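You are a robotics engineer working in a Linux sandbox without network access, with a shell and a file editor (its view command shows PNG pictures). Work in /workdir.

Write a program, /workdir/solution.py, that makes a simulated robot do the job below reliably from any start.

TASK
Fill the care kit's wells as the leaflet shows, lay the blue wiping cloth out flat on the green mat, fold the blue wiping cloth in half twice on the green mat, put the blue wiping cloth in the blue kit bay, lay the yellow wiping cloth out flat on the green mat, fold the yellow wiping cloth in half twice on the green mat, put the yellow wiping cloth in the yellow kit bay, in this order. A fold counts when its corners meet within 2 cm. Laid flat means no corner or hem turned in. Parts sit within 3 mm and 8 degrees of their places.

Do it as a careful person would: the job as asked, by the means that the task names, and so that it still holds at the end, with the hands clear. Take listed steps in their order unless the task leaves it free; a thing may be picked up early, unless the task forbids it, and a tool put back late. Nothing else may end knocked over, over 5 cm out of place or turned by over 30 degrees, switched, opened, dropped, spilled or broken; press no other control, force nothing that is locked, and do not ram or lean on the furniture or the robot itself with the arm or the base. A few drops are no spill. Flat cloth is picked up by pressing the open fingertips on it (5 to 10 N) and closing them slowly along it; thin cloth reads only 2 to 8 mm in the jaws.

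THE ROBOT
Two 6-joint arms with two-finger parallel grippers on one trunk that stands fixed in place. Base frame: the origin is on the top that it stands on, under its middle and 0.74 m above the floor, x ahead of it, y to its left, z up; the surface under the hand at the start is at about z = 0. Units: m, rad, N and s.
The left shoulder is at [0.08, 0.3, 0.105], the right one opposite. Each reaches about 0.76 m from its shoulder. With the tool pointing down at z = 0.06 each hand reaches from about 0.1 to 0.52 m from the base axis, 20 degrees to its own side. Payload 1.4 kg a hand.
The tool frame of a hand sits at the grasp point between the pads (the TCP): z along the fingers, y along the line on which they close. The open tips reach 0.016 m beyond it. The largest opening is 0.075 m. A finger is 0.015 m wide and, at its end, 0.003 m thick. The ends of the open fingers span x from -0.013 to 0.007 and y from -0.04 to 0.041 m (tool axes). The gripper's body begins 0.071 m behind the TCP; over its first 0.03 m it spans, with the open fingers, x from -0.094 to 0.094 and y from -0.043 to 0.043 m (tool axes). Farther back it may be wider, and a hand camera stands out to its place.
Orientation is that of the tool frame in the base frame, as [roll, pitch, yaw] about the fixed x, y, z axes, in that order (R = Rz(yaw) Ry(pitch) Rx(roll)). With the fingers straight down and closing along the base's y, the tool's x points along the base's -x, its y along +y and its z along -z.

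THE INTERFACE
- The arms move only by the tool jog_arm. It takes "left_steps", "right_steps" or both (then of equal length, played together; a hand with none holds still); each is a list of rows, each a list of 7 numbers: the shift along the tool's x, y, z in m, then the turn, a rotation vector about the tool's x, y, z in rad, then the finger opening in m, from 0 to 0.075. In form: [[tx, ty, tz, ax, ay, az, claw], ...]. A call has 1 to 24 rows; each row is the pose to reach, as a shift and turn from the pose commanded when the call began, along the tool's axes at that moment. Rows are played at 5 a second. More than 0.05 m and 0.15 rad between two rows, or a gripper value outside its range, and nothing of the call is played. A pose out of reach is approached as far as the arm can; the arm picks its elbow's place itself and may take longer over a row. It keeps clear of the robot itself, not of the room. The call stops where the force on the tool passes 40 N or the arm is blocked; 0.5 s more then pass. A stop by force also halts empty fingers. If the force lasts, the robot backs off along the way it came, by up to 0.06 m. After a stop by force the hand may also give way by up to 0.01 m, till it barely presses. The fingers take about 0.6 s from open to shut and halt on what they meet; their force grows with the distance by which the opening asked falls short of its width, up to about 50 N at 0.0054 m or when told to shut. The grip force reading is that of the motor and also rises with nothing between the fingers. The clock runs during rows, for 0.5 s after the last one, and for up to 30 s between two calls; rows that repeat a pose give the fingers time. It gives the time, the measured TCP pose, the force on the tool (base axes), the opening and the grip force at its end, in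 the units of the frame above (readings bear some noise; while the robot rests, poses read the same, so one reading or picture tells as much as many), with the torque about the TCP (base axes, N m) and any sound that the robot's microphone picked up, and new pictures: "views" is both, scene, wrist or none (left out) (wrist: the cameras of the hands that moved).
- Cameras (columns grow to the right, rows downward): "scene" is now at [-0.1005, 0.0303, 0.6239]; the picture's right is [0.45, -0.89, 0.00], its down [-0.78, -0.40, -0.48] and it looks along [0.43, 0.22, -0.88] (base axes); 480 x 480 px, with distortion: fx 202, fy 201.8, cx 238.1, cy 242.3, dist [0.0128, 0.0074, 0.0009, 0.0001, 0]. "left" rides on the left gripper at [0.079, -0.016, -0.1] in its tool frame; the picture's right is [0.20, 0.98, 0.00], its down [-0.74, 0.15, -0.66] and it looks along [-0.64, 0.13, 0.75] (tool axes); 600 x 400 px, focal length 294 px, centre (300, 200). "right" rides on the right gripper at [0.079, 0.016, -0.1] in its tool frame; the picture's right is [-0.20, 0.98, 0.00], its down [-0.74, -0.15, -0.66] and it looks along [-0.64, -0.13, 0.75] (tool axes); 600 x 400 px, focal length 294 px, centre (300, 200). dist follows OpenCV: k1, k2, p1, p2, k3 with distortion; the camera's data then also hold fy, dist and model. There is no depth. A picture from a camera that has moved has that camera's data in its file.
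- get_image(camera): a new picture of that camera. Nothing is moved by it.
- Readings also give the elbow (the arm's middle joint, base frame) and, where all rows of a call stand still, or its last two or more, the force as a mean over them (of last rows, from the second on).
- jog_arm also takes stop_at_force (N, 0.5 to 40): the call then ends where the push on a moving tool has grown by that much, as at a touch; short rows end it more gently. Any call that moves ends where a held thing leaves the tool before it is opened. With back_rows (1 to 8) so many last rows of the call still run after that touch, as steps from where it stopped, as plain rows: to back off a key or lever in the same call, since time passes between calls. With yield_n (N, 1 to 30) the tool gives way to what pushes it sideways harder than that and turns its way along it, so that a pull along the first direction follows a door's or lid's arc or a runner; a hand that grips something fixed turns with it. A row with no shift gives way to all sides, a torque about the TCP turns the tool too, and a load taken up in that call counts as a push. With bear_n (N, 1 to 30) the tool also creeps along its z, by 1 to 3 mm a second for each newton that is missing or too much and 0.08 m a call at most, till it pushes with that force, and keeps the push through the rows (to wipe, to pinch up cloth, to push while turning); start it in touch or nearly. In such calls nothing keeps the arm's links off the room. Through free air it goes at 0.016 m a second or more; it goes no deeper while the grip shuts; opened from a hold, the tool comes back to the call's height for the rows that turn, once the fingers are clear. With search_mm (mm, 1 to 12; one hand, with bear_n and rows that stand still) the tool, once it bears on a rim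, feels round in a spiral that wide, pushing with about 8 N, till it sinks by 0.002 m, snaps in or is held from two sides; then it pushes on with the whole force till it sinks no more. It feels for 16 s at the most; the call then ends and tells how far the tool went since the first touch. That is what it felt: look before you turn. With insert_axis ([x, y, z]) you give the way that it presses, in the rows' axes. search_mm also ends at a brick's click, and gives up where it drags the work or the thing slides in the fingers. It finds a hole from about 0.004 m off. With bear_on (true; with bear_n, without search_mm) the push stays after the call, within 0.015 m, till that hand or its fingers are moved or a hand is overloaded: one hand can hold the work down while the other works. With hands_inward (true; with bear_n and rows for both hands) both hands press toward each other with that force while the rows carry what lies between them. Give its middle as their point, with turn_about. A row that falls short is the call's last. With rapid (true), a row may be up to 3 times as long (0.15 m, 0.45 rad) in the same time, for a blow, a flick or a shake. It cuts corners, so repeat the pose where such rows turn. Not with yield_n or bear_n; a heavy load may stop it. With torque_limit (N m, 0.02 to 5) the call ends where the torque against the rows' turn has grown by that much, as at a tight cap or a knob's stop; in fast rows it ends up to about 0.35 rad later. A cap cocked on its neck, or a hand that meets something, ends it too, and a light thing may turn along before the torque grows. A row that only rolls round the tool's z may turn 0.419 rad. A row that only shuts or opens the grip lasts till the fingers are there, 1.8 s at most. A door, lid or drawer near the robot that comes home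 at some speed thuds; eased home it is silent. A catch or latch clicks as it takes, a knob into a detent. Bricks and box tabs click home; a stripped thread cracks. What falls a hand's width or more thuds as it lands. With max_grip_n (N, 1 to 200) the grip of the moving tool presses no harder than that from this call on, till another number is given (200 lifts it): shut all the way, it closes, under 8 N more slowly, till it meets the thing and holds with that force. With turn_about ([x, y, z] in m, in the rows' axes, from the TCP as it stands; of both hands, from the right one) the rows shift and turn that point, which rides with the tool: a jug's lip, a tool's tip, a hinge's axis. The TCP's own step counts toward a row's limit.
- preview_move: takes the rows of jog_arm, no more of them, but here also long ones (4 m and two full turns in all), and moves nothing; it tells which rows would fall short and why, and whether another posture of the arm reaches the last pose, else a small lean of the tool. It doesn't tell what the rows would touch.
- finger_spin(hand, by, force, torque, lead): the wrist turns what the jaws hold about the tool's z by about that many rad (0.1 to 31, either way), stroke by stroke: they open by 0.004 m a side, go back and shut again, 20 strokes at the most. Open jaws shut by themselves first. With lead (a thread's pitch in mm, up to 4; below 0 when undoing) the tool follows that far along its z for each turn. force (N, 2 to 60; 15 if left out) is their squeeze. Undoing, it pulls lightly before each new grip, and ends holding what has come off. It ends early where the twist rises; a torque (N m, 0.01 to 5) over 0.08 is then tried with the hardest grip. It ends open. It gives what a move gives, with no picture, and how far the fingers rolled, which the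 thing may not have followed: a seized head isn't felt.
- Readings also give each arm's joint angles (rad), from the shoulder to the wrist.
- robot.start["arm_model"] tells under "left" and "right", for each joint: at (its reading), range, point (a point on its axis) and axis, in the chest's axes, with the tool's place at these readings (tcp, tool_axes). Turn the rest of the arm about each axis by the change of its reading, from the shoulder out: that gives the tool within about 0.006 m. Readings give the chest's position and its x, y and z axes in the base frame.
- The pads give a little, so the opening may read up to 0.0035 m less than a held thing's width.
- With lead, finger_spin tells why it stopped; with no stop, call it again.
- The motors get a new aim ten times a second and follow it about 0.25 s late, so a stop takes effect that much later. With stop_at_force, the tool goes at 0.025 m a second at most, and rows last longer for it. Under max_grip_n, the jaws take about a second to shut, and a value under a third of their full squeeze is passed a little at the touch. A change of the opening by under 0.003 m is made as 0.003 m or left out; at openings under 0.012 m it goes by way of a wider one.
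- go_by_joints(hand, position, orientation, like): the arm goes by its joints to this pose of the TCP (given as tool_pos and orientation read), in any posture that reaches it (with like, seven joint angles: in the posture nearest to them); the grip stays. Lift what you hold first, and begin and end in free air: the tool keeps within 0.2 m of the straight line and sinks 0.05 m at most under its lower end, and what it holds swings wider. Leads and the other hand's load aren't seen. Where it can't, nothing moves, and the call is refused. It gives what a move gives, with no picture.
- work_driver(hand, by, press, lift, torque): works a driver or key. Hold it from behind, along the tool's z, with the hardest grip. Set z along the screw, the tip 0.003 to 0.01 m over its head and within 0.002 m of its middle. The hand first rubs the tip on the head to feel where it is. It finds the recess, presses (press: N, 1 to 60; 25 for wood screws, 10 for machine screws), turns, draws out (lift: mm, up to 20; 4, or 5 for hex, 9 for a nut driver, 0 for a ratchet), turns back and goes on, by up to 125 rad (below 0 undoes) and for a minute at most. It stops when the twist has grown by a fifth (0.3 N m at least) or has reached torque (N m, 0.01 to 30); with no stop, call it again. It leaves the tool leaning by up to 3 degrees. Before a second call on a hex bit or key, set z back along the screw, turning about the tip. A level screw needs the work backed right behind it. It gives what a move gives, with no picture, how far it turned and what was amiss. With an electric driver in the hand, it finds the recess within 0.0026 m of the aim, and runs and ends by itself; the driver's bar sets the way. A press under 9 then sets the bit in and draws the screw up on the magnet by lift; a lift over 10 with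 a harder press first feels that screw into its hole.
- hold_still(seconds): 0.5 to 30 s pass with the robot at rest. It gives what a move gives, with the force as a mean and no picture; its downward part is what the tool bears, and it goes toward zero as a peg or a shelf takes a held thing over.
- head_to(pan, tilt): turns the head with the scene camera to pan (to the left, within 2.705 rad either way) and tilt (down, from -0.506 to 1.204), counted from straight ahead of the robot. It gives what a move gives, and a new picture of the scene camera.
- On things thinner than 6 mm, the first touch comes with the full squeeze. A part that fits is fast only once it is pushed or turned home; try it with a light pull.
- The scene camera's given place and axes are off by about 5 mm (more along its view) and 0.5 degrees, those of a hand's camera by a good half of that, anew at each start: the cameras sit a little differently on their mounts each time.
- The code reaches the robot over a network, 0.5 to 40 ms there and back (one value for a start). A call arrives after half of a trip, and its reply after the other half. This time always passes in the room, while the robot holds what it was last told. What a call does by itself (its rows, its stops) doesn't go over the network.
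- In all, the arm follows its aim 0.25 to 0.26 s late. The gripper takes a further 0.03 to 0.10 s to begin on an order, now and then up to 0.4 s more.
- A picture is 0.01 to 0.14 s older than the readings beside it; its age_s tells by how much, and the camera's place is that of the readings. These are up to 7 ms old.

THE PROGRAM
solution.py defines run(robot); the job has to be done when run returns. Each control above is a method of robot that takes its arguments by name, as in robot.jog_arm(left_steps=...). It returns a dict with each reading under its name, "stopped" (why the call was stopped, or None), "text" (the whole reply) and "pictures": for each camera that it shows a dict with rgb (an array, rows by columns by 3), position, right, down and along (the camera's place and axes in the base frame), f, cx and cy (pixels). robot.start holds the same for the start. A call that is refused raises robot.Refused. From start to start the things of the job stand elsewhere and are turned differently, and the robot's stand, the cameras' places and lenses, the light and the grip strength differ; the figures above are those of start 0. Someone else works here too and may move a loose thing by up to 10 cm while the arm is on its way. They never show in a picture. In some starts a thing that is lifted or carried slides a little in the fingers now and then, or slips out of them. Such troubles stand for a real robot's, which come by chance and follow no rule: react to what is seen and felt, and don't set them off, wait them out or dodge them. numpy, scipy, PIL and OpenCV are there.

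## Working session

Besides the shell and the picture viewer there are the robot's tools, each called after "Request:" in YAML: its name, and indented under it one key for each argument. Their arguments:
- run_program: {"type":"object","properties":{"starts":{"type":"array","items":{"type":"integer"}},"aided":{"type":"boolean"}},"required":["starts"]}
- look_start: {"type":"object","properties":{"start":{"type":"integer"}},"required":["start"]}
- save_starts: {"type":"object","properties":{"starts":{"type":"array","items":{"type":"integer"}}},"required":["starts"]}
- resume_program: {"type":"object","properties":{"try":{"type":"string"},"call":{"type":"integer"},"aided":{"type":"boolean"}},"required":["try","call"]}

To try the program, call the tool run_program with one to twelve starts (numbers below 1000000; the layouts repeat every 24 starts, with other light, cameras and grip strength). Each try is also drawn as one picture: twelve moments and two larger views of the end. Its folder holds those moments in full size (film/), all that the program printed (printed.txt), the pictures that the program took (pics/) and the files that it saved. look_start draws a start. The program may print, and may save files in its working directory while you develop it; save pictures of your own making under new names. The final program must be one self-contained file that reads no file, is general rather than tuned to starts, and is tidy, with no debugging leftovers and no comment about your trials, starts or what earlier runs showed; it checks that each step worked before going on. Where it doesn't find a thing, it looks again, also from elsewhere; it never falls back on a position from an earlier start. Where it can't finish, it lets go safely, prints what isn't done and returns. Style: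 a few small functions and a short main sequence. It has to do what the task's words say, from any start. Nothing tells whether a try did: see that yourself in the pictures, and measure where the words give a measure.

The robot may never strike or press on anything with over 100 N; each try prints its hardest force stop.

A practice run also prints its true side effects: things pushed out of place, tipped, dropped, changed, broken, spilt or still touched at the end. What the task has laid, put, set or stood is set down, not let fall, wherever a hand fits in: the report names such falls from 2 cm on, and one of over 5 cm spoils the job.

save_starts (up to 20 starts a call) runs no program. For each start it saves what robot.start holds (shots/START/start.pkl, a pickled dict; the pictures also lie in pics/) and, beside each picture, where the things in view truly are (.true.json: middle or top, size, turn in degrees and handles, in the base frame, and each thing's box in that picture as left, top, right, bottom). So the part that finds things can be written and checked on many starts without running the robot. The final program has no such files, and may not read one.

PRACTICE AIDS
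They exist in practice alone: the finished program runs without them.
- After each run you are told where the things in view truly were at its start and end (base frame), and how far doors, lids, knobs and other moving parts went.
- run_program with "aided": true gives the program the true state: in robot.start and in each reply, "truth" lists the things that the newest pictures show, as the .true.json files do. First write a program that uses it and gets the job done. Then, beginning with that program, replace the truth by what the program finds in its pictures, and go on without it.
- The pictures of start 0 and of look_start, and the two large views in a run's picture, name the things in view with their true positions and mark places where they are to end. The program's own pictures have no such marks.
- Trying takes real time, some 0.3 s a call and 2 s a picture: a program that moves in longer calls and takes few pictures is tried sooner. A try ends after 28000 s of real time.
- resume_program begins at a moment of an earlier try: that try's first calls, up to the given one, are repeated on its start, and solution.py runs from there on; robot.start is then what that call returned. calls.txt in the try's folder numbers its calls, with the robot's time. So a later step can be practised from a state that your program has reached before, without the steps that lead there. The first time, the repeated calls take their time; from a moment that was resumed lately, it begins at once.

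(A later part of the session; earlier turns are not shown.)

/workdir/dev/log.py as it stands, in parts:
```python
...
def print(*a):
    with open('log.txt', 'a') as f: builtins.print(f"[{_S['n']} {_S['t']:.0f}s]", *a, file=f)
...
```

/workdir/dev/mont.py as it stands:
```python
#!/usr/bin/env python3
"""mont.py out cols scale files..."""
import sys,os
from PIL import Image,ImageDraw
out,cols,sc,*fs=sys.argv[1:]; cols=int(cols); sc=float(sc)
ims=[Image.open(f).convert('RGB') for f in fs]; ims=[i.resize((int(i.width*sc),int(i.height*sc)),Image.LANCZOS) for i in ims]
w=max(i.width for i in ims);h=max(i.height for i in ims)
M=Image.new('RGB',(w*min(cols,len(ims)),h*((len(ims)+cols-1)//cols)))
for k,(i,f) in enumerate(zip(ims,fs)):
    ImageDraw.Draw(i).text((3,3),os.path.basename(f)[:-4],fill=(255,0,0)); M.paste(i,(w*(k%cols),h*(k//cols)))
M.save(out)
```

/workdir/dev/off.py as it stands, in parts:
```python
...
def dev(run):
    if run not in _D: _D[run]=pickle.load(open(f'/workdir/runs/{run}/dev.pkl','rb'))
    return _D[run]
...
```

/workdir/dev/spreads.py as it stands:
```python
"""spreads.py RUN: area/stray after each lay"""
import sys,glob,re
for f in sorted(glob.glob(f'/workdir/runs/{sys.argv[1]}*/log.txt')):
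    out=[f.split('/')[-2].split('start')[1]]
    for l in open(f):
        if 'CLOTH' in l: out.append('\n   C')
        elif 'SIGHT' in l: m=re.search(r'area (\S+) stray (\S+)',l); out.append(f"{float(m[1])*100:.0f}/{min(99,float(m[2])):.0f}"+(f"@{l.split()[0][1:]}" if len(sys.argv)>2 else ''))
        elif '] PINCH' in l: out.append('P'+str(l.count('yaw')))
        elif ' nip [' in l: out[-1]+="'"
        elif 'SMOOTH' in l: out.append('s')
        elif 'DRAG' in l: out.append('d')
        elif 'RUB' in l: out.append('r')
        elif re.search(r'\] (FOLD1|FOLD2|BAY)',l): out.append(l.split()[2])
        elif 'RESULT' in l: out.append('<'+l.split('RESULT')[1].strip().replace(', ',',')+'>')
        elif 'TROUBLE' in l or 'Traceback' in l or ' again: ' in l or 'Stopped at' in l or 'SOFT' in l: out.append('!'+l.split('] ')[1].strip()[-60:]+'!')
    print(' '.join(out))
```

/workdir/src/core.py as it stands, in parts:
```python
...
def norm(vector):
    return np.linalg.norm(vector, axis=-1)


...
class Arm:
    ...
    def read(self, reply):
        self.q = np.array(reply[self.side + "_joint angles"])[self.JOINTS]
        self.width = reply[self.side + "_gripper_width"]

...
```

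```bash
cd /workdir && tail -22 runs/069_start39/log.txt | head -16 | cut -c1-200; cat dev/off.py | head -60; python3 - <<'E'
import pickle,numpy as np
np.set_printoptions(precision=3,suppress=True,linewidth=200)
d=pickle.load(open('runs/069_start46/dev.pkl','rb'))
for n,p in d['plays'][-14:]: print(n,p[0][0],p[0][1],p[0][2],p[0][4])
E
```

```text
[132 181s]     foot [1.  0.9 1.4] [-0.2  0. ] [0.3, 1.2, 0.9] 0.0467
[133 182s]     foot [ 2.   4.  39.5] [-0.6 -0.4] [3.6, 4.2, 1.3] 0.0467
[134 182s] SEATED drain stopper [0.5  0.53] vs truth [0.4 0.7 0.5] tilt 0.0/0
[137 188s] survey missing []
[139 190s] PLAN fuse case [0.3987 0.2975] [((86.0), (30.0)), ((89.0), (30.0))]
[146 198s]  took 0.023 vs truth [1.2 2.9 0.8] tilt 0.1/0 yaw 87/87.0
[148 202s]  held v 39 slid [0. 0. 0.] [-0.  0.  0.] 0.34 shot [0.1 0.4 0.1] [ 0. -0.  0.] vs truth [ -9.4  -0.9 -18.1] tilt 2.6/1 yaw 90/90.0
[149 202s]     foot [ 1.8  1.  26.9] [-0.6 -0.7] [-0.4, -0.8, 0.2] 0.023
[150 203s]     foot [ 0.6  0.7 23.1] [0.  0.1] [2.7, 2.4, 2.2] 0.023
[151 204s]     foot [ 5.1  4.5 31.5] [-2.3 -1.9] [-3.3, -2.1, 5.4] 0.023
[152 206s]     foot [ 6.   6.9 17.5] [-1.1 -1.8] [-3.1, -1.9, -1.5] 0.023
[153 208s]     foot [ 3.8  7.6 13.9] [-0.6 -1.2] [-2.8, -0.8, -0.4] 0.023
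[154 209s]     foot [-0.9  6.5  4.4] [-0.3 -1.1] [0.7, 0.4, 1.5] 0.023
[155 210s]     foot [-0.6  6.5  3.6] [-0. -1.] [-3.2, -2.1, -0.3] 0.023
[156 211s]     foot [0.7 7.2 4.8] [-0.4 -1.3] [1.5, 1.0, 0.3] 0.031
[156 211s] Seeking the fuse case again: a move leads out of reach.
"""offline helper: exec this; views(run) rebuilds the registered views of a dev run"""
import sys,glob,pickle,json,os,time
sys.path.insert(0,'/workdir/dev'); from viz import *
exec(''.join(open(f'/workdir/src/{n}.py').read() for n in ('core','parts','cloth') if os.path.exists(f'/workdir/src/{n}.py')))
np.set_printoptions(suppress=True,linewidth=200,precision=3)
_D={}
def dev(run):
    if run not in _D: _D[run]=pickle.load(open(f'/workdir/runs/{run}/dev.pkl','rb'))
    return _D[run]
class FakeArm: base=np.array([.06,.3,0])
def getview(run,k):
    d=dev(run); m=d['views'][k]; k=m['k']
    fs=sorted(glob.glob(f'/workdir/runs/{run}/pics/*.png'),key=lambda f:int(os.path.basename(f).split('_')[0]))[-len(d['views']):]
    f=fs[k]; assert m['cam'] in f,(f,m['cam'])
    j=json.load(open(f[:-4]+'.json')); P=m['pose']
    pic=dict(rgb=cv2.imread(f)[...,::-1],f=m['focal'][0],fy=m['focal'][1],cx=m['centre'][0]+.5,cy=m['centre'][1]+.5,position=P[:3,3],right=P[:3,0],down=P[:3,1],along=P[:3,2])
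    if 'dist' in j: pic['dist']=j['dist']
    v=View(pic); v.labels[np.unpackbits(m['hidden']).reshape(v.labels.shape)>0]=HIDDEN; v.meta=m; v.file=f
    class G: mat=m['mat']; tray=m['tray']; left=FakeArm
    v.rig=G; v.W=level(.335,.25)@np.linalg.inv(m['mat'])
    return v
def dots(im,px,c,s=1,r=1):
    for p in np.reshape(px,(-1,2)): cv2.circle(im,(int(round((p[0]+.5)*s-.5)),int(round((p[1]+.5)*s-.5))),r,c,-1)
def crop_part(v,part,pose,s=3,R=100):
    im=cv2.resize(v.rgb,None,fx=s,fy=s,interpolation=cv2.INTER_CUBIC).clip(0,255).astype(np.uint8); lb=cv2.resize(PAL[v.labels],None,fx=s,fy=s,interpolation=cv2.INTER_NEAREST)
    pts,found,px,n=seek_edges(v,part,pose,3)
    dots(im,v.project(apply(pose,pts)),(255,0,0),s,2); dots(im,px,(0,255,255),s,2)
    c=v.project(apply(pose,UP*part.bands[-1][1]/2))*s
    return [cv2.getRectSubPix(i,(2*R*s*3//4,2*R*s*3//4),tuple(map(float,c))) for i in (im,lb)]
34 [-0.76  -0.23   1.9    1.474  0.893  1.947] [-0.763 -0.222  1.888  1.475  0.899  1.941] [0.0, 2.2, 1.6] 0.0748
36 [ 0.151 -0.252  1.751  1.471  1.504  1.833] [ 0.148 -0.255  1.758  1.477  1.496  1.834] [-2.7, 1.4, -2.6] 0.0748
38 [ 0.466 -0.156  1.998  1.27   1.575  0.043] [ 0.463 -0.157  1.993  1.272  1.573  0.047] [0.7, 1.3, 1.2] 0.0538
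40 [ 0.469 -0.122  2.199  1.034  1.574  0.045] [ 0.466 -0.122  2.194  1.035  1.569  0.047] [1.7, -1.6, 0.9] 0.0538
41 [ 0.47  -0.121  2.203  1.033  1.578  0.043] [ 0.466 -0.122  2.196  1.037  1.573  0.045] [0.1, -1.7, -1.2] 0.0538
42 [ 0.47  -0.121  2.203  1.033  1.578  0.043] [ 0.471 -0.12   2.199  1.033  1.578  0.045] [-0.4, 0.5, -0.8] 0.0307
44 [-1.141  0.708  0.987  1.42   1.559 -0.693] [-1.127  0.661  0.979  1.454  1.541 -0.684] [-0.4, -6.8, 5.1] 0.0206
46 [-1.143  0.701  1.12   1.294  1.559 -0.694] [-1.129  0.611  1.066  1.381  1.539 -0.686] [2.5, -1.6, 20.3] 0.0206
47 [-1.143  0.701  1.12   1.294  1.559 -0.694] [-1.129  0.611  1.066  1.381  1.539 -0.686] [2.2, -1.5, 20.4] 0.0206
48 [-1.143  0.701  1.12   1.294  1.559 -0.694] [-1.129  0.611  1.066  1.381  1.539 -0.686] [1.6, -0.6, 19.5] 0.0206
49 [-1.143  0.701  1.12   1.294  1.559 -0.694] [-1.131  0.611  1.066  1.381  1.539 -0.686] [2.7, -0.6, 20.3] 0.0206
50 [-1.143  0.701  1.12   1.294  1.559 -0.694] [-1.131  0.611  1.066  1.381  1.539 -0.686] [1.8, -1.8, 19.4] 0.0206
51 [-1.143  0.701  1.12   1.294  1.559 -0.694] [-1.131  0.609  1.066  1.379  1.539 -0.686] [2.0, -1.3, 19.9] 0.0206
52 [-0.533 -0.057  1.532  1.304  1.595 -0.065] [-0.536 -0.052  1.527  1.306  1.588 -0.065] [-0.1, -0.1, 0.6] 0.0206
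```

```bash
cd /workdir && python3 - <<'E'
import re,glob,numpy as np
tot=0
for f in sorted(glob.glob('runs/0[1-6][0-9]_start*/log.txt')):
    t=open(f).read()
    took=len(re.findall(r' took ',t))
    if not took: continue
    tot+=1
    ev=[]
    part=None
    for l in t.split('\n'):
        m=re.search(r'PLAN (\w+)',l)
        if m: part=m.group(1)
        if 'SIGHT' in l: break
        m=re.search(r'held v (\d+) slid \[([^]]*)\].*vs truth \[([^]]*)\] tilt (\S+)',l)
        if m:
            s=np.array(m.group(2).split(),float); e=np.array(m.group(3).split(),float)
            if np.linalg.norm(s)>2.5 or np.linalg.norm(e)>4: ev.append(f'{part} v{m.group(1)} slid {s} err {e} {m.group(4)}')
        if 'REPLY' in l and 'held thing left' in l: ev.append(f'{part} OUT')
        if 'slipped out' in l: ev.append(f'{part} width')
    if ev: print(f.split('/')[1],took,ev)
print(tot)
E
```

```text
010_start3 7 ['fuse v27 slid [ 2.6 -0.1  5.9] err [ 2.3  0.4 -0.3] 1.4/1']
040_start8 7 ['cleaner v10 slid [ 4.3  0.2 13.7] err [ 0.6  1.7 -0.8] 3.1/1']
048_start26 8 ['defoamer v11 slid [0.4 0.  3.3] err [0.9 0.5 1.4] 0.3/0', 'hand v48 slid [0. 0. 0.] err [-3.6  1.8  0.8] 0.6/1', 'hand v49 slid [0. 0. 0.] err [-3.4  2.1  0.4] 0.4/1', 'hand v50 slid [0. 0. 0.] err [-4.2  2.2  0.6] 0.5/1', 'hand v51 slid [0. 0. 0.] err [-4.  -0.3  0.6] 0.7/1']
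048_start27 7 ['grease v19 slid [ 1.1 -0.1  7.6] err [-0.2  0.7  0.1] 0.7/1']
048_start28 7 ['hand v33 slid [0. 0. 0.] err [-0.8  6.1 -1.1] 0.6/1']
048_start29 8 ['hand v52 slid [ 0. -0. -0.] err [-4.4  2.1 -0. ] 0.6/1']
048_start30 7 ['hand v37 slid [0. 0. 0.] err [ 0.8  5.  -0.8] 0.4/1']
048_start33 6 ['defoamer width']
069_start36 8 ['defoamer v20 slid [ 1.2 -0.1 10.6] err [0.9 0.1 0.3] 0.8/1', 'test v25 slid [0.5 0.4 3.4] err [ 0.8 -0.2  0.6] 0.7/1', 'fuse v44 slid [0.6 0.1 3.1] err [0.5 4.9 0.3] 1.8/2', 'fuse v45 slid [0. 0. 0.] err [ 0.2  4.5 -0.2] 0.1/0']
069_start38 8 ['grease OUT', 'fuse v64 slid [ 7.7  0.6 15.1] err [ 1.1  1.5 -0.1] 1.2/2', 'hand OUT']
069_start39 6 ['fuse v39 slid [0. 0. 0.] err [ -9.4  -0.9 -18.1] 2.6/1']
069_start44 8 ['cleaner OUT', 'drain v43 slid [-0.  0.  0.] err [0.8 0.1 5.6] 0.3/1']
069_start45 8 ['fuse v40 slid [-0.5 -0.   3.2] err [ 1.2  2.8 -3.1] 1.7/0']
069_start46 2 ['defoamer width']
069_start5 8 ['hand v54 slid [0. 0. 0.] err [-0.5  6.   0.3] 0.4/1']
37
```

```bash
cd /workdir && python3 dev/spreads.py 069 | cut -c1-900 | head -70
```

```text
36 
   C 23/50 P2' 51/15 P2' 90/22 P2'' 99/7 s 99/6 P1' FOLD1 P2' 50/13 <half [15,19] [22,26]> s d d s d 50/11 <half [4,17] [6,17]> FOLD2 P1' 26/4 <quarter 19 26> s 26/5 <quarter 13 19> BAY P1' <bay 11 19> 
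   C 29/39 P2'' 34/99 P2' 45/99 P2''' 80/32 P2'' 90/27 P2' 95/18 P2' 98/12 s s 98/10 s s 97/10 P2' 95/18 P2' 98/18 s 97/17 s s 97/18 P2' 100/15 s s s 99/15 s 100/14 P2' 94/17 P2' 98/12 s s 98/12 s s 98/12 P2'' 96/15 s s 97/9 P1' FOLD1 P2' 49/7 <half [5,7] [5,10]> s d s d 51/6 <half [4,4] [4,8]> FOLD2 P1' 33/15 !Beginning the cloth again: the fold has not come out square.! 33/18 P2' !Laying the cloth out again: the robot cut a move short.! 31/16 P2'' 37/30 P2' 53/11 P2'''' !Laying the cloth out again: the left hand holds no cloth.! 53/14 P2''' 41/23 P1' 62/35 P2' 99/11 s !1424 > smooth_out:1414 > _limit:1777 SystemError('time cap')!
37 !SOFT check_seated it is not seated in its well! 
   C 23/51 P2' 44/26 P2' 40/44 P1' 31/42 P2''' 45/99 P2'''' 47/20 P1' 36/26 P2''' !Laying the cloth out again: the left hand holds no cloth.! 34/22 P2' 37/60 P1' 26/35 P2' 35/41 P2''' 54/29 P2' 59/14 P2'' !after the stop); the commanded pose is now the measured one.! 56/27 P1' 30/43 P2' 30/31 P1' !, folding and stowing the blue cloth: it would not lie flat.!
38 !g left the tool; the commanded pose is now the measured one.! !SOFT check_seated it is not seated in its well! !g left the tool; the commanded pose is now the measured one.! !ing the hand brush again: it is no longer where it was seen.! !ing the hand brush again: it is no longer where it was seen.! !ing the hand brush again: it is no longer where it was seen.! !ing the hand brush again: it is no longer where it was seen.! !ing the hand brush again: it is no longer where it was seen.! !ing the hand brush again: it is no longer where it was seen.! !d at putting the hand brush in its well: it would not go in.!
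39 !Seeking the fuse case again: a move leads out of reach.! !utting the fuse case in its well: a move leads out of reach.!
40 !SOFT check_seated it is not seated in its well! 
   C 23/28 P2' 44/26 P2''' 80/33 P2' 97/19 s s s 98/10 s 97/10 P2'' 95/23 P2' 99/15 s s s 99/11 s s 99/10 P2'' 98/14 s s s 97/12 s s s s 97/18 P2' 95/21 s 95/22 s s 95/22 P2' 101/9 s s s 100/14 s s 101/7 P1' FOLD1 P2' 51/7 <half [1,9] [3,9]> s s 51/8 <half [1,9] [2,9]> FOLD2 P1' 26/3 <quarter 14 26> s 26/5 <quarter 5 14> BAY P1' <bay 8 8> 
   C 29/36 P2'' 46/99 P2' 92/17 P2'' 100/11 s s 100/9 s 100/9 P2' 96/12 s s 98/8 P1' FOLD1 P2' 51/10 <half [9,12] [12,13]> s s 51/8 <half [6,12] [9,12]> FOLD2 P1' 26/4 <quarter 34 38> s 26/4 <quarter 12 22> BAY P1' <bay 23 31>
41 !ing the hand brush again: it is no longer where it was seen.! !SOFT check_seated it is not seated in its well! 
   C 24/28 P2' 45/30 P2' 79/17 P2' 96/15 P2'' 97/18 s 97/20 P2' 99/13 s 99/8 s 99/8 P1' FOLD1 P2' 50/12 <half [18,20] [20,23]> s s d 50/5 <half [6,9] [10,12]> FOLD2 P1' 25/4 <quarter 18 21> s d 26/6 <quarter 25 25> BAY P1' <bay 19 19> 
   C 29/39 P2'' 48/99 P2' 98/22 s s 98/18 s s 98/18 P2' 89/19 P2'' 96/17 s s 97/8 P1' FOLD1 P2' 49/8 <half [3,10] [4,11]> s d s 49/6 <half [3,11] [4,11]> FOLD2 P1' 25/5 <quarter 29 34> s 26/3 <quarter 16 21> BAY P1' <bay 16 22>
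42 !SOFT check_seated it is not seated in its well! 
   C 24/26 P2' 45/99 P2''' 49/21 P1'' 43/47 P2'' 97/17 s 97/16 s s 96/17 P2' 91/23 P2' 97/12 s s s s 96/12 s s s 97/14 P2' 99/16 s s 100/12 s s s 100/8 P1' FOLD1 P2' 51/7 <half [16,17] [17,23]> s d s d 50/10 <half [6,20] [10,21]> FOLD2 P1' 27/6 <quarter 19 20> s 27/8 <quarter 12 14> BAY P1' <bay 9 13> 
   C 30/37 P2' 47/26 P2'' 89/14 P2' 100/12 s 99/8 P1' FOLD1 P2' 49/10 <half [1,9] [7,9]> s s 49/10 <half [5,6] [6,7]> FOLD2 P1' 26/4 <quarter 11 15> s 25/5 <quarter 12 15> BAY P1' <bay 9 13>
43 
   C 24/21 P2' 37/99 P2' !Laying the cloth out again: the robot cut a move short.! 46/18 P2'' 47/29 P1' 47/31 P2' 56/69 P2' 88/24 P2' 94/20 s s s 95/12 s s s s 95/19 P2' 96/19 s s s 95/25 P2'' 98/11 s s s 98/8 P1' FOLD1 P2' 49/11 <half [4,15] [9,15]> s d d s d 49/7 <half [2,5] [2,5]> FOLD2 P1' 26/5 <quarter 21 21> s d 27/9 <quarter 29 29> BAY P1' <bay 23 23> 
   C 29/36 P2' 50/36 P2' 92/16 P2'' 102/13 s s 101/11 s s 100/12 P2'' 98/17 s s s s 99/6 P1' FOLD1 P2' 51/7 <half [2,14] [2,14]> s s 51/10 <half [1,13] [1,13]> FOLD2 P1' 26/4 <quarter 14 24> s 26/3 <quarter 11 15> BAY P1' <bay 14 20>
44 !g left the tool; the commanded pose is now the measured one.! !SOFT check_seated it is not seated in its well! !SOFT check_seated it is not seated in its well! 
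   C 23/53 P2' 45/20 P2'' 88/48 P2'' 99/9 P2' 97/23 s 98/8 P1' FOLD1 P2' 51/16 <half [15,16] [15,16]> s d s d 50/9 <half [5,6] [6,6]> FOLD2 P1' 26/6 <quarter 8 11> s 26/5 <quarter 9 11> BAY P1' <bay 5 8> 
   C 29/35 P2'' 38/44 P2' 87/24 P2' 99/10 s 98/6 P2' 98/8 P1' FOLD1 P2' 51/6 <half [16,30] [22,32]> s d d s d 50/9 <half [6,13] [10,17]> FOLD2 P1' 26/5 <quarter 20 30> s 26/3 <quarter 8 19> BAY P1' <bay 19 24>
45 !SOFT check_seated it is not seated in its well! 
   C 23/23 P2' 45/19 P2'' 49/22 P1' 60/58 P2'' 98/12 s 99/10 s s 98/8 P2' 99/13 s 99/13 s 100/10 P2' 99/10 s s 99/12 s 99/12 P2' 97/19 s 98/19 s 98/19 P2' 101/8 s 102/6 P1' FOLD1 P2' 52/11 <half [9,13] [15,19]> s s 51/8 <half [5,7] [11,11]> FOLD2 P1' 27/4 <quarter 26 28> s d 26/4 <quarter 5 8> BAY P1' <bay 7 11> 
   C 29/38 P2'' 57/51 P2''' !Laying the cloth out again: the right hand holds no cloth.! 60/65 P2' 97/7 s 96/6 P2' 98/16 s 99/14 s 99/13 P2' 99/5 P1' FOLD1 P2' 49/8 <half [12,20] [19,24]> s s d 50/8 <half [6,11] [8,15]> FOLD2 P1' 26/6 <quarter 9 20> s 26/4 <quarter 4 11> BAY P1' <bay 5 15>
46 !he defoamer bottle again: it has slipped out of the fingers.! !d a move: row 1 steps farther than a row can; nothing moved.!
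5 !SOFT check_seated it is not seated in its well! 
   C 23/27 P2' 47/41 P2'' 100/9 s 100/10 P2' 101/10 s 102/10 P2' 97/15 s s s s 99/18 s s s 99/16 P2' 98/15 s 99/10 s 99/9 P2' 97/10 s s s s s 97/9 s 98/9 P2' 102/13 s 102/8 P1' FOLD1 P2' 51/7 <half [6,8] [8,12]> s d s 50/9 <half [8,11] [8,11]> FOLD2 P1' 27/8 <quarter 35 36> s d d 30/17 <quarter 66 66> BAY P1' <bay 49 52> 
   C 28/36 P2'' 43/41 P2'' 48/20 P1' 29/48 P2' 92/20 P2' 94/15 s s s 96/9 P1' FOLD1 P2' 50/6 <half [7,8] [8,10]> s d s d 50/6 <half [9,9] [9,9]> FOLD2 P1' 26/4 <quarter 13 18> s 26/3 <quarter 13 14> BAY P1' <bay 17 17>
```

```bash
cd /workdir && cat > dev/corners.py <<'E'
"""corner offsets (cloth frame: u away from fold 1, v away from fold 2 = to the right) through the folds"""
import re,glob,sys,numpy as np
run=sys.argv[1]; A={}
for f in sorted(glob.glob(f'runs/{run}_start*/log.txt')):
    L=open(f).read().split('\n'); seq=[]
    for i,l in enumerate(L):
        if 'CLOTH' in l: col=l.split()[-1]
        if 'FOLD1' in l: seq=[]
        m=re.search(r'\] (half|quarter|bay) (\[\[.*?\]\])',l)
        if m: seq.append((m.group(1),np.array(eval(m.group(2)),float),l.split()[0][1:]))
        if m and m.group(1)=='bay' and sum(s[0]=='bay' for s in seq)==1 or 0:
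            pass
        if ('CLOTH' in l or 'END' in l or 'Beginning' in l) and seq:
            H=[s for s in seq if s[0]=='half'][-1][1]
            r=np.argsort(H[:,1]); R=r[:2][np.argsort(H[r[:2],2])]; Lf=r[2:][np.argsort(-H[r[2:],2])]; order=np.r_[R,Lf]
            print(f.split('/')[1][4:],'BY'[col0!='9'] if 'col0' in dir() else '',end=' ')
            out=[]
            for k,(tag,P,n) in enumerate(seq):
                P=P[order]
                if tag=='half':
                    d=np.array([P[1]-P[0],P[2]-P[3]])*[1,-1,1]; out.append('H'+' '.join('%3d,%3d,%2d'%tuple(x) for x in d))
                else:
                    d=(P[1:]-P[0])*[1,-1,1]; out.append(tag[0].upper()+' '.join('%3d,%3d,%2d'%tuple(x) for x in d))
                A.setdefault((k,tag),[]).append(d)
            print(' | '.join(out)); seq=[]
        if 'CLOTH' in l: col0=col
for k,v in A.items(): print(k,'median',np.median(v,0).tolist(),'sd',(1.48*np.median(np.abs(v-np.median(v,0)),0)).round().tolist())
E
python3 dev/corners.py 069
```

```text
start36 B H -5,-18,11   8, 13,21 | H  0,  4, 4  15,  7, 3 | Q  1,  3, 4  -2,  3, 9 -10,-12,21 | Q  1,  4, 4  -1,  4, 6  -7, -6,17 | B -1,  4, 4   0,  3, 6  -4, -7,17
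start36 Y H -6,  3, 8  -5, -2, 1 | H  4,  1, 7   0,  4, 1
start40 B H  0, -1, 3   8,  3, 3 | H -1, -1, 2   7,  5, 0 | Q -1,  2, 4 -11, -8,19  -4,-10,24 | Q -1,  2, 3  -4,  1, 8  -2, -3,14 | B -4,  1, 0  -8, -1, 1  -3, -6, 4
start40 Y H -8, -3, 9  10,  6, 6 | H -3,  5, 7  10,  7, 2 | Q -2,  5, 8  -9,  2,19 -29,-16,18 | Q -2,  5, 8  -6,  9,11 -12, -1,18 | B -4,  2, 8 -15, -1,14 -22, -8,20
start41 B H 16,-11, 2 -14, 10,14 | H  9,  4, 4  -1,  6,10 | Q 10, -1, 4  -4,  2,17   5,-14,15 | Q  6, 12, 3  -7, 24, 5   3,  9,15 | B -1,  5, 4 -10, 16, 0  -4,  6,12
start41 Y H  0, -3, 3  10, -3, 4 | H -1, -3, 2  10,  5, 0 | Q  0, -2, 2  -2,  8, 7 -10,-20,24 | Q  0, -1, 2  -2,  8, 6  -6, -8,19 | B -2,  0, 2  -6,  9, 8  -7, -7,20
start42 B H-15, -6, 4  15,  8,16 | H  6,  0, 8  17, 11, 6 | Q  6,  3, 3  12,  1, 3  -6, -5,10 | Q  7,  3, 3  12,  1, 3   1, -4,11 | B  4,  2, 4   9, -1, 4   2, -7,11
start42 Y H  0,  1, 7   3,  8, 2 | H  5,  3, 4   2,  5, 2 | Q  6,  4, 1   9,  1,10  11, -2,10 | Q  6,  3, 1   9,  1, 7  12,  0, 9 | B  4, -1, 1   5, -3, 8   7, -6, 9
start43 B H -3, -2, 8  -5, 14, 0 | H  2, -1, 1   0,  5, 0 | Q  0,  4, 1 -11,  5, 5  -5,-15, 5 | Q -8, 22,-2 -19, 22, 3  -8,  9, 2 | B -9, 13,-6 -19, 13, 0 -12, -2,-2
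start43 Y H  1,  2, 1  14,  0, 0 | H  1,  0, 1  13,  2, 0 | Q  1,  1, 1   0,  5,15  -6, -8,22 | Q  2,  1, 1   2,  6, 8  -6, -1,14 | B -1,  0, 2  -6, -1,11 -11, -8,15
start44 B H-16,  0, 3 -15,  0,-1 | H  4,  4, 4   4,  5, 0 | Q  3,  5, 3   0,  8, 8  -1,  2, 9 | Q  3,  5, 2   2,  9, 7   4,  3, 7 | B  2,  2, 3   1,  3, 7   3, -2, 7
start44 Y H-30, -4,10  10, 13,15 | H -4, -4, 8  13,  2,11 | Q -3, -2, 3  -1, -2,15  -9,-18,22 | Q -2, -1, 2   0, -1,11  -3, -7,17 | B -3, -2, 5 -11, -7,10 -14,-13,15
start45 B H -1, -9,12  -5, 12,14 | H -1, -7, 9   2,  5,10 | Q  1, -4, 3 -10,-12, 4 -19,-18,10 | Q  5,  1, 2   4, -3, 3   4, -2, 7 | B  0,  0, 2  -2, -2, 3  -1, -7, 9
start45 Y H-11, -4,15 -10, 17,13 | H  6, -2, 5  -3, 11,10 | Q  2,  2, 1  -6, -3, 4   0, -6,19 | Q  2,  2, 1   1, -1, 4   2, -2,11 | B -2,  0, 2  -2, -3, 4   0, -5,14
start5 B H -8, -1, 2   3,  5,11 | H -8, -2, 1  11,  2, 2 | Q -1, -8, 1 -13,  6,-1  -3,-28, 5 | Q-12, 26,-3 -27, 60,-5  -7, 42,-3 | B-12, 21,-1 -19, 45,17  -4, 33,-1
start5 Y H -4, -6, 3   6, -6,-6 | H  8, -3, 0  -8, -3, 1 | Q  8, -2, 0   2,-13,10   7, -2,16 | Q  8, -2, 0   7,-11, 6   9,  1, 7 | B  3,  0, 3  -2,-16, 0  -4, -5, 3
(0, 'half') median [[-4.5, -3.0, 5.5], [4.5, 7.0, 5.0]] sd [[7.0, 4.0, 4.0], [11.0, 9.0, 9.0]]
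(1, 'half') median [[1.5, -0.5, 4.0], [5.5, 5.0, 2.0]] sd [[4.0, 4.0, 4.0], [8.0, 2.0, 3.0]]
(2, 'quarter') median [[1.0, 2.0, 3.0], [-2.0, 2.0, 9.0], [-5.0, -12.0, 16.0]] sd [[3.0, 4.0, 1.0], [6.0, 6.0, 7.0], [7.0, 9.0, 9.0]]
(3, 'quarter') median [[2.0, 3.0, 2.0], [0.0, 4.0, 6.0], [-2.0, -1.0, 11.0]] sd [[6.0, 3.0, 1.0], [6.0, 7.0, 3.0], [7.0, 4.0, 6.0]]
(4, 'bay') median [[-1.0, 1.0, 2.0], [-6.0, -1.0, 6.0], [-4.0, -6.0, 11.0]] sd [[4.0, 1.0, 3.0], [7.0, 6.0, 6.0], [6.0, 1.0, 6.0]]
```

```bash
cd /workdir && python3 - <<'E'
import re,glob,numpy as np
R=[]
for f in sorted(glob.glob('runs/069_start*/log.txt'))+sorted(glob.glob('runs/048_start*/log.txt')):
    L=open(f).read().split('\n')
    for a,b in zip(L,L[1:]):
        m=re.search(r'SIGHT v \d+ area (\S+) stray (\S+)',a); t=re.search(r'truth (\[\[.*?\]\]) sides (\[.*?\]) open (\S+) top (\S+)',b)
        if m and t and float(m.group(1))>.75: R.append((float(m.group(1)),float(m.group(2)),min(eval(t.group(2))),t.group(3),float(t.group(4))))
from collections import Counter
print(Counter(r[3] for r in R))
for r in sorted(R)[::8]: print(r)
E
grep -m2 "truth \[\[" runs/069_start44/log.txt | cut -c1-400
```

```text
Counter({'0.98': 49, '0.97': 43, '0.96': 27, '0.95': 23, '0.99': 23, '1.0': 17, '0.94': 12, '0.9': 8, '0.89': 7, '0.92': 6, '0.93': 5, '0.83': 4, '0.79': 3, '0.91': 3, '0.88': 3, '0.8': 2, '0.77': 2, '0.76': 1, '0.87': 1})
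(0.76, 18.9, 111, '0.76', 0.028)
(0.86, 19.4, 206, '0.83', 0.054)
(0.88, 47.8, 241, '0.88', 0.023)
(0.9, 22.5, 233, '0.89', 0.029)
(0.92, 16.4, 264, '0.9', 0.022)
(0.94, 14.0, 236, '0.93', 0.016)
(0.94, 25.8, 267, '0.94', 0.04)
(0.95, 19.1, 279, '0.96', 0.016)
(0.95, 27.8, 277, '0.95', 0.038)
(0.96, 12.5, 271, '0.97', 0.02)
(0.96, 18.4, 277, '0.96', 0.019)
(0.96, 31.0, 243, '0.95', 0.022)
(0.97, 10.4, 284, '0.96', 0.012)
(0.97, 15.7, 259, '0.95', 0.023)
(0.97, 18.6, 264, '0.95', 0.033)
(0.98, 8.2, 268, '0.97', 0.018)
(0.98, 10.1, 279, '0.98', 0.014)
(0.98, 12.3, 279, '0.98', 0.018)
(0.98, 14.3, 260, '0.96', 0.023)
(0.98, 18.2, 261, '0.98', 0.015)
(0.99, 5.6, 281, '0.99', 0.013)
(0.99, 8.4, 267, '0.98', 0.016)
(0.99, 10.3, 275, '0.98', 0.015)
(0.99, 12.5, 280, '0.98', 0.014)
(0.99, 15.4, 273, '0.98', 0.015)
(1.0, 8.6, 286, '0.98', 0.015)
(1.0, 12.2, 282, '0.98', 0.017)
(1.0, 14.9, 279, '0.99', 0.015)
(1.01, 9.4, 273, '1.0', 0.017)
(1.02, 8.2, 280, '0.99', 0.012)
[210 261s]   truth [[418, -154, 24], [361, -78, 1], [270, 75, 3], [405, -135, 39]] sides [99, 178, 252, 28] open 0.25 top 0.06 
[248 324s]   truth [[133, 68, 4], [337, 211, 17], [195, 420, 3], [357, 183, 5]] sides [249, 253, 287, 252] open 0.47 top 0.028 
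```

```bash
cd /workdir && cat > dev/accepted.py <<'E'
import re,glob,sys,numpy as np,os
run=sys.argv[1]; fs=[]
for f in sorted(glob.glob(f'runs/{run}_start*/log.txt')):
    L=open(f).read().split('\n'); last=None
    for a,b in zip(L,L[1:]):
        if 'SIGHT' in a: last=(a,b)
        if 'FOLD1' in a:
            a,b=last; n=int(a.split()[0][1:]); box=np.array(eval(re.search(r'(\[\[.*?\]\])',a).group(1))); t=re.search(r'truth (\[\[.*?\]\]) sides (\[.*?\]) open (\S+) top (\S+)',b)
            fs.append(os.path.dirname(f)+f'/top_{n:04d}.png')
            if t:
                P=np.array(eval(t.group(1))); d=np.linalg.norm(P[:,None,:2]-box,axis=-1).min(1)
                print(f.split('/')[1],n,re.search(r'area \S+ stray \S+',a).group(0),'corner short',d.round().astype(int),'z',P[:,2],t.group(3),t.group(4),file=sys.stderr)
print(' '.join(fs))
E
python3 dev/mont.py tmp/a.png 4 0.85 $(python3 dev/accepted.py 069)
```

```text
069_start36 348 area 0.99 stray 6.1 corner short [ 7  6  2 12] z [3 5 7 3] 0.97 0.012
069_start36 936 area 0.97 stray 8.7 corner short [4 2 6 9] z [ 3  9 13 14] 0.97 0.014
069_start40 715 area 1.01 stray 7.4 corner short [6 8 7 5] z [12  3  3 12] 1.0 0.012
069_start40 1037 area 0.98 stray 7.8 corner short [ 1 13 11  1] z [5 9 6 3] 0.98 0.015
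069_start41 378 area 0.99 stray 8.3 corner short [8 9 7 5] z [18  3  3  3] 0.98 0.018
069_start41 669 area 0.97 stray 7.9 corner short [ 7 15  8  7] z [ 5 11 16  3] 0.97 0.016
069_start42 565 area 1.0 stray 7.6 corner short [ 8  8  7 17] z [10  3  3  3] 0.98 0.016
069_start42 794 area 0.99 stray 8.1 corner short [5 8 3 3] z [ 9  3  3 12] 0.99 0.015
069_start43 556 area 0.98 stray 8.2 corner short [5 9 2 7] z [ 3  8 13  9] 0.98 0.013
069_start43 924 area 0.99 stray 6.3 corner short [ 7 18  6  4] z [ 3 19 12  3] 0.97 0.019
069_start44 348 area 0.98 stray 7.9 corner short [ 4  5 12  8] z [ 3  6 17 16] 0.97 0.022
069_start44 590 area 0.98 stray 7.7 corner short [ 2 10 10  5] z [ 3 12  7  3] 0.98 0.012
069_start45 564 area 1.02 stray 6.2 corner short [5 6 6 7] z [3 3 4 3] 1.0 0.01
069_start45 892 area 0.99 stray 5.1 corner short [3 2 3 4] z [7 3 3 3] 0.99 0.012
069_start5 617 area 1.02 stray 8.2 corner short [ 4 10 10  6] z [ 5  9  8 11] 0.99 0.012
069_start5 924 area 0.96 stray 9.2 corner short [10  6  5 13] z [ 3 12 12 20] 0.96 0.02
```

View /workdir/tmp/a.png

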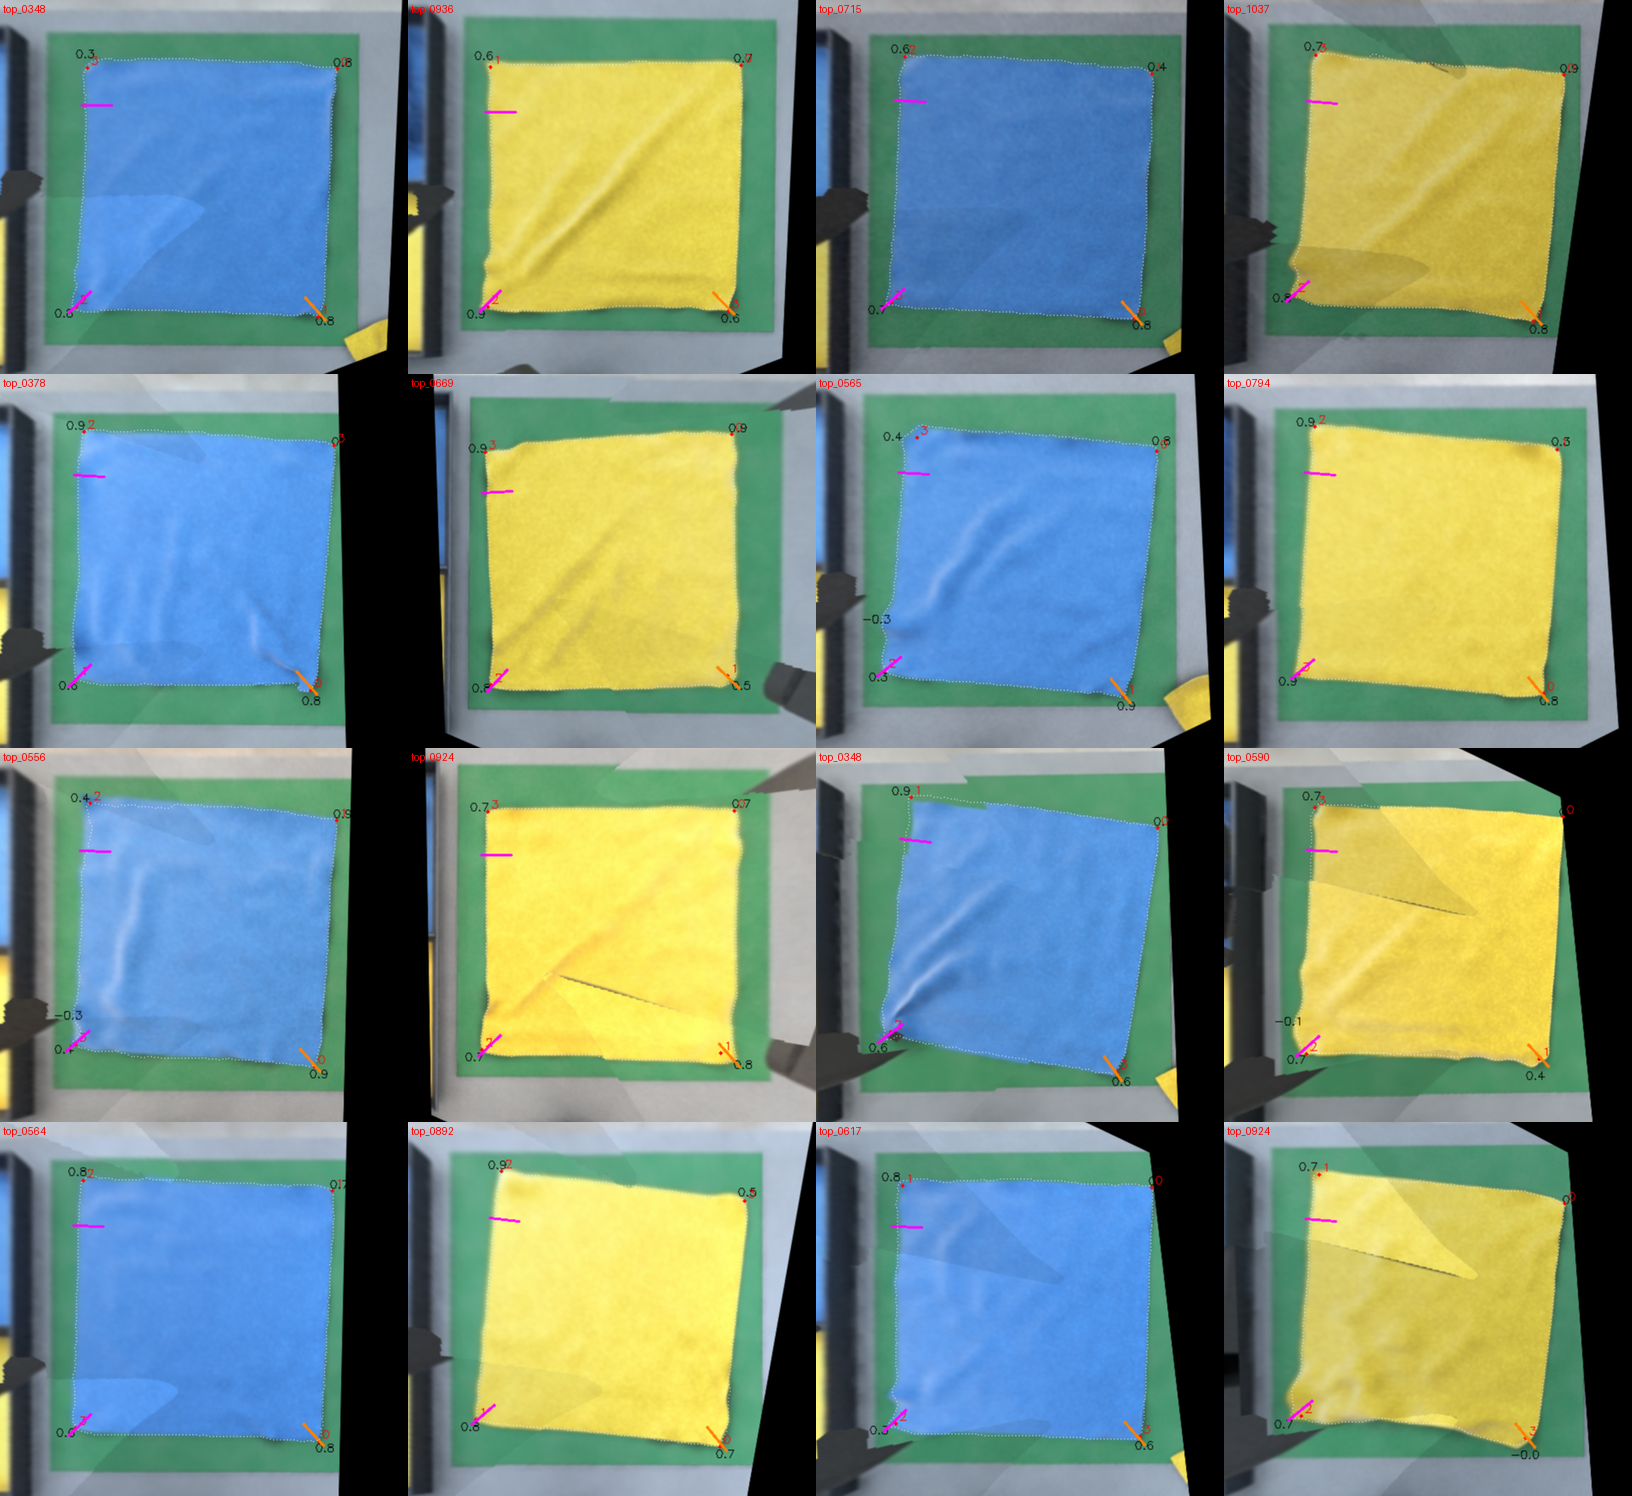

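```bash
cd /workdir && cat > dev/rejected.py <<'E'
import re,glob,sys,numpy as np,os
run=sys.argv[1]; fs=[]; lo,hi=float(sys.argv[2]),float(sys.argv[3])
for f in sorted(glob.glob(f'runs/{run}_start*/log.txt')):
    L=open(f).read().split('\n'); last=None
    for a,b in zip(L,L[1:]):
        if 'SIGHT' in a: last=(a,b)
        if 'FOLD' in a: last=None
        if 'PINCH' in a and 'right' in a and last:
            a,b=last; last=None; n=int(a.split()[0][1:]); ar,st=map(float,re.search(r'area (\S+) stray (\S+)',a).groups())
            if ar<.93 or not lo<=st<hi: continue
            box=np.array(eval(re.search(r'(\[\[.*?\]\])',a).group(1))); t=re.search(r'truth (\[\[.*?\]\]) sides (\[.*?\]) open (\S+) top (\S+)',b)
            fs.append(os.path.dirname(f)+f'/top_{n:04d}.png')
            if t:
                P=np.array(eval(t.group(1))); D=np.linalg.norm(P[:,None,:2]-box,axis=-1); d=D.min(1)
                print(f.split('/')[1][9:],n,ar,st,'short',d.round().astype(int),'z',P[:,2],t.group(3),a.split(']]')[-1],file=sys.stderr)
print(' '.join(fs))
E
python3 dev/mont.py tmp/a.png 5 0.75 $(python3 dev/rejected.py 069 0 13)
```

```text
36 677 0.97 10.1 short [7 5 9 7] z [12  3  3  3] 0.97  [288, 297, 301, 280]
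36 889 0.98 12.3 short [12  3  9  6] z [9 3 3 3] 0.97  [285, 296, 301, 286]
40 347 0.97 10.4 short [7 5 5 3] z [ 3  3 10  3] 0.96  [290, 292, 294, 291]
40 460 0.99 10.4 short [8 6 1 8] z [ 3 11 11  3] 0.98  [297, 297, 292, 286]
40 987 1.0 9.2 short [2 9 0 6] z [ 3  8  3 10] 0.99  [297, 292, 297, 293]
43 857 1.0 12.3 short [ 8 12  8  7] z [13  4  3 13] 0.99  [303, 293, 292, 296]
44 310 0.99 9.2 short [4 1 3 5] z [10  9  3  3] 0.99  [295, 296, 293, 292]
44 568 0.98 6.3 short [9 4 3 3] z [ 4  9  3 11] 0.98  [290, 298, 297, 282]
45 367 0.98 8.2 short [12  3  5 14] z [3 8 3 3] 0.97  [283, 299, 302, 288]
45 419 1.0 10.3 short [12 13  6  8] z [15  3 11 11] 0.98  [295, 301, 300, 288]
45 475 0.99 11.5 short [12  6 11  1] z [3 3 4 3] 0.99  [289, 302, 300, 282]
45 812 0.96 5.9 short [10  6  3  3] z [7 5 3 3] 0.97  [291, 289, 297, 282]
45 869 0.99 12.6 short [ 7  4  7 11] z [12 12 21 18] 0.98  [291, 293, 294, 293]
5 290 1.0 10.5 short [6 8 4 4] z [9 3 3 3] 0.98  [298, 295, 299, 289]
5 329 1.02 10.2 short [7 9 9 5] z [ 7 11 17 13] 1.0  [298, 298, 299, 294]
5 486 0.99 8.9 short [ 5 18 12  5] z [10 16  7 14] 0.97  [271, 302, 311, 294]
5 577 0.98 8.8 short [8 9 9 6] z [10  3  3  3] 0.95  [285, 300, 298, 283]
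```

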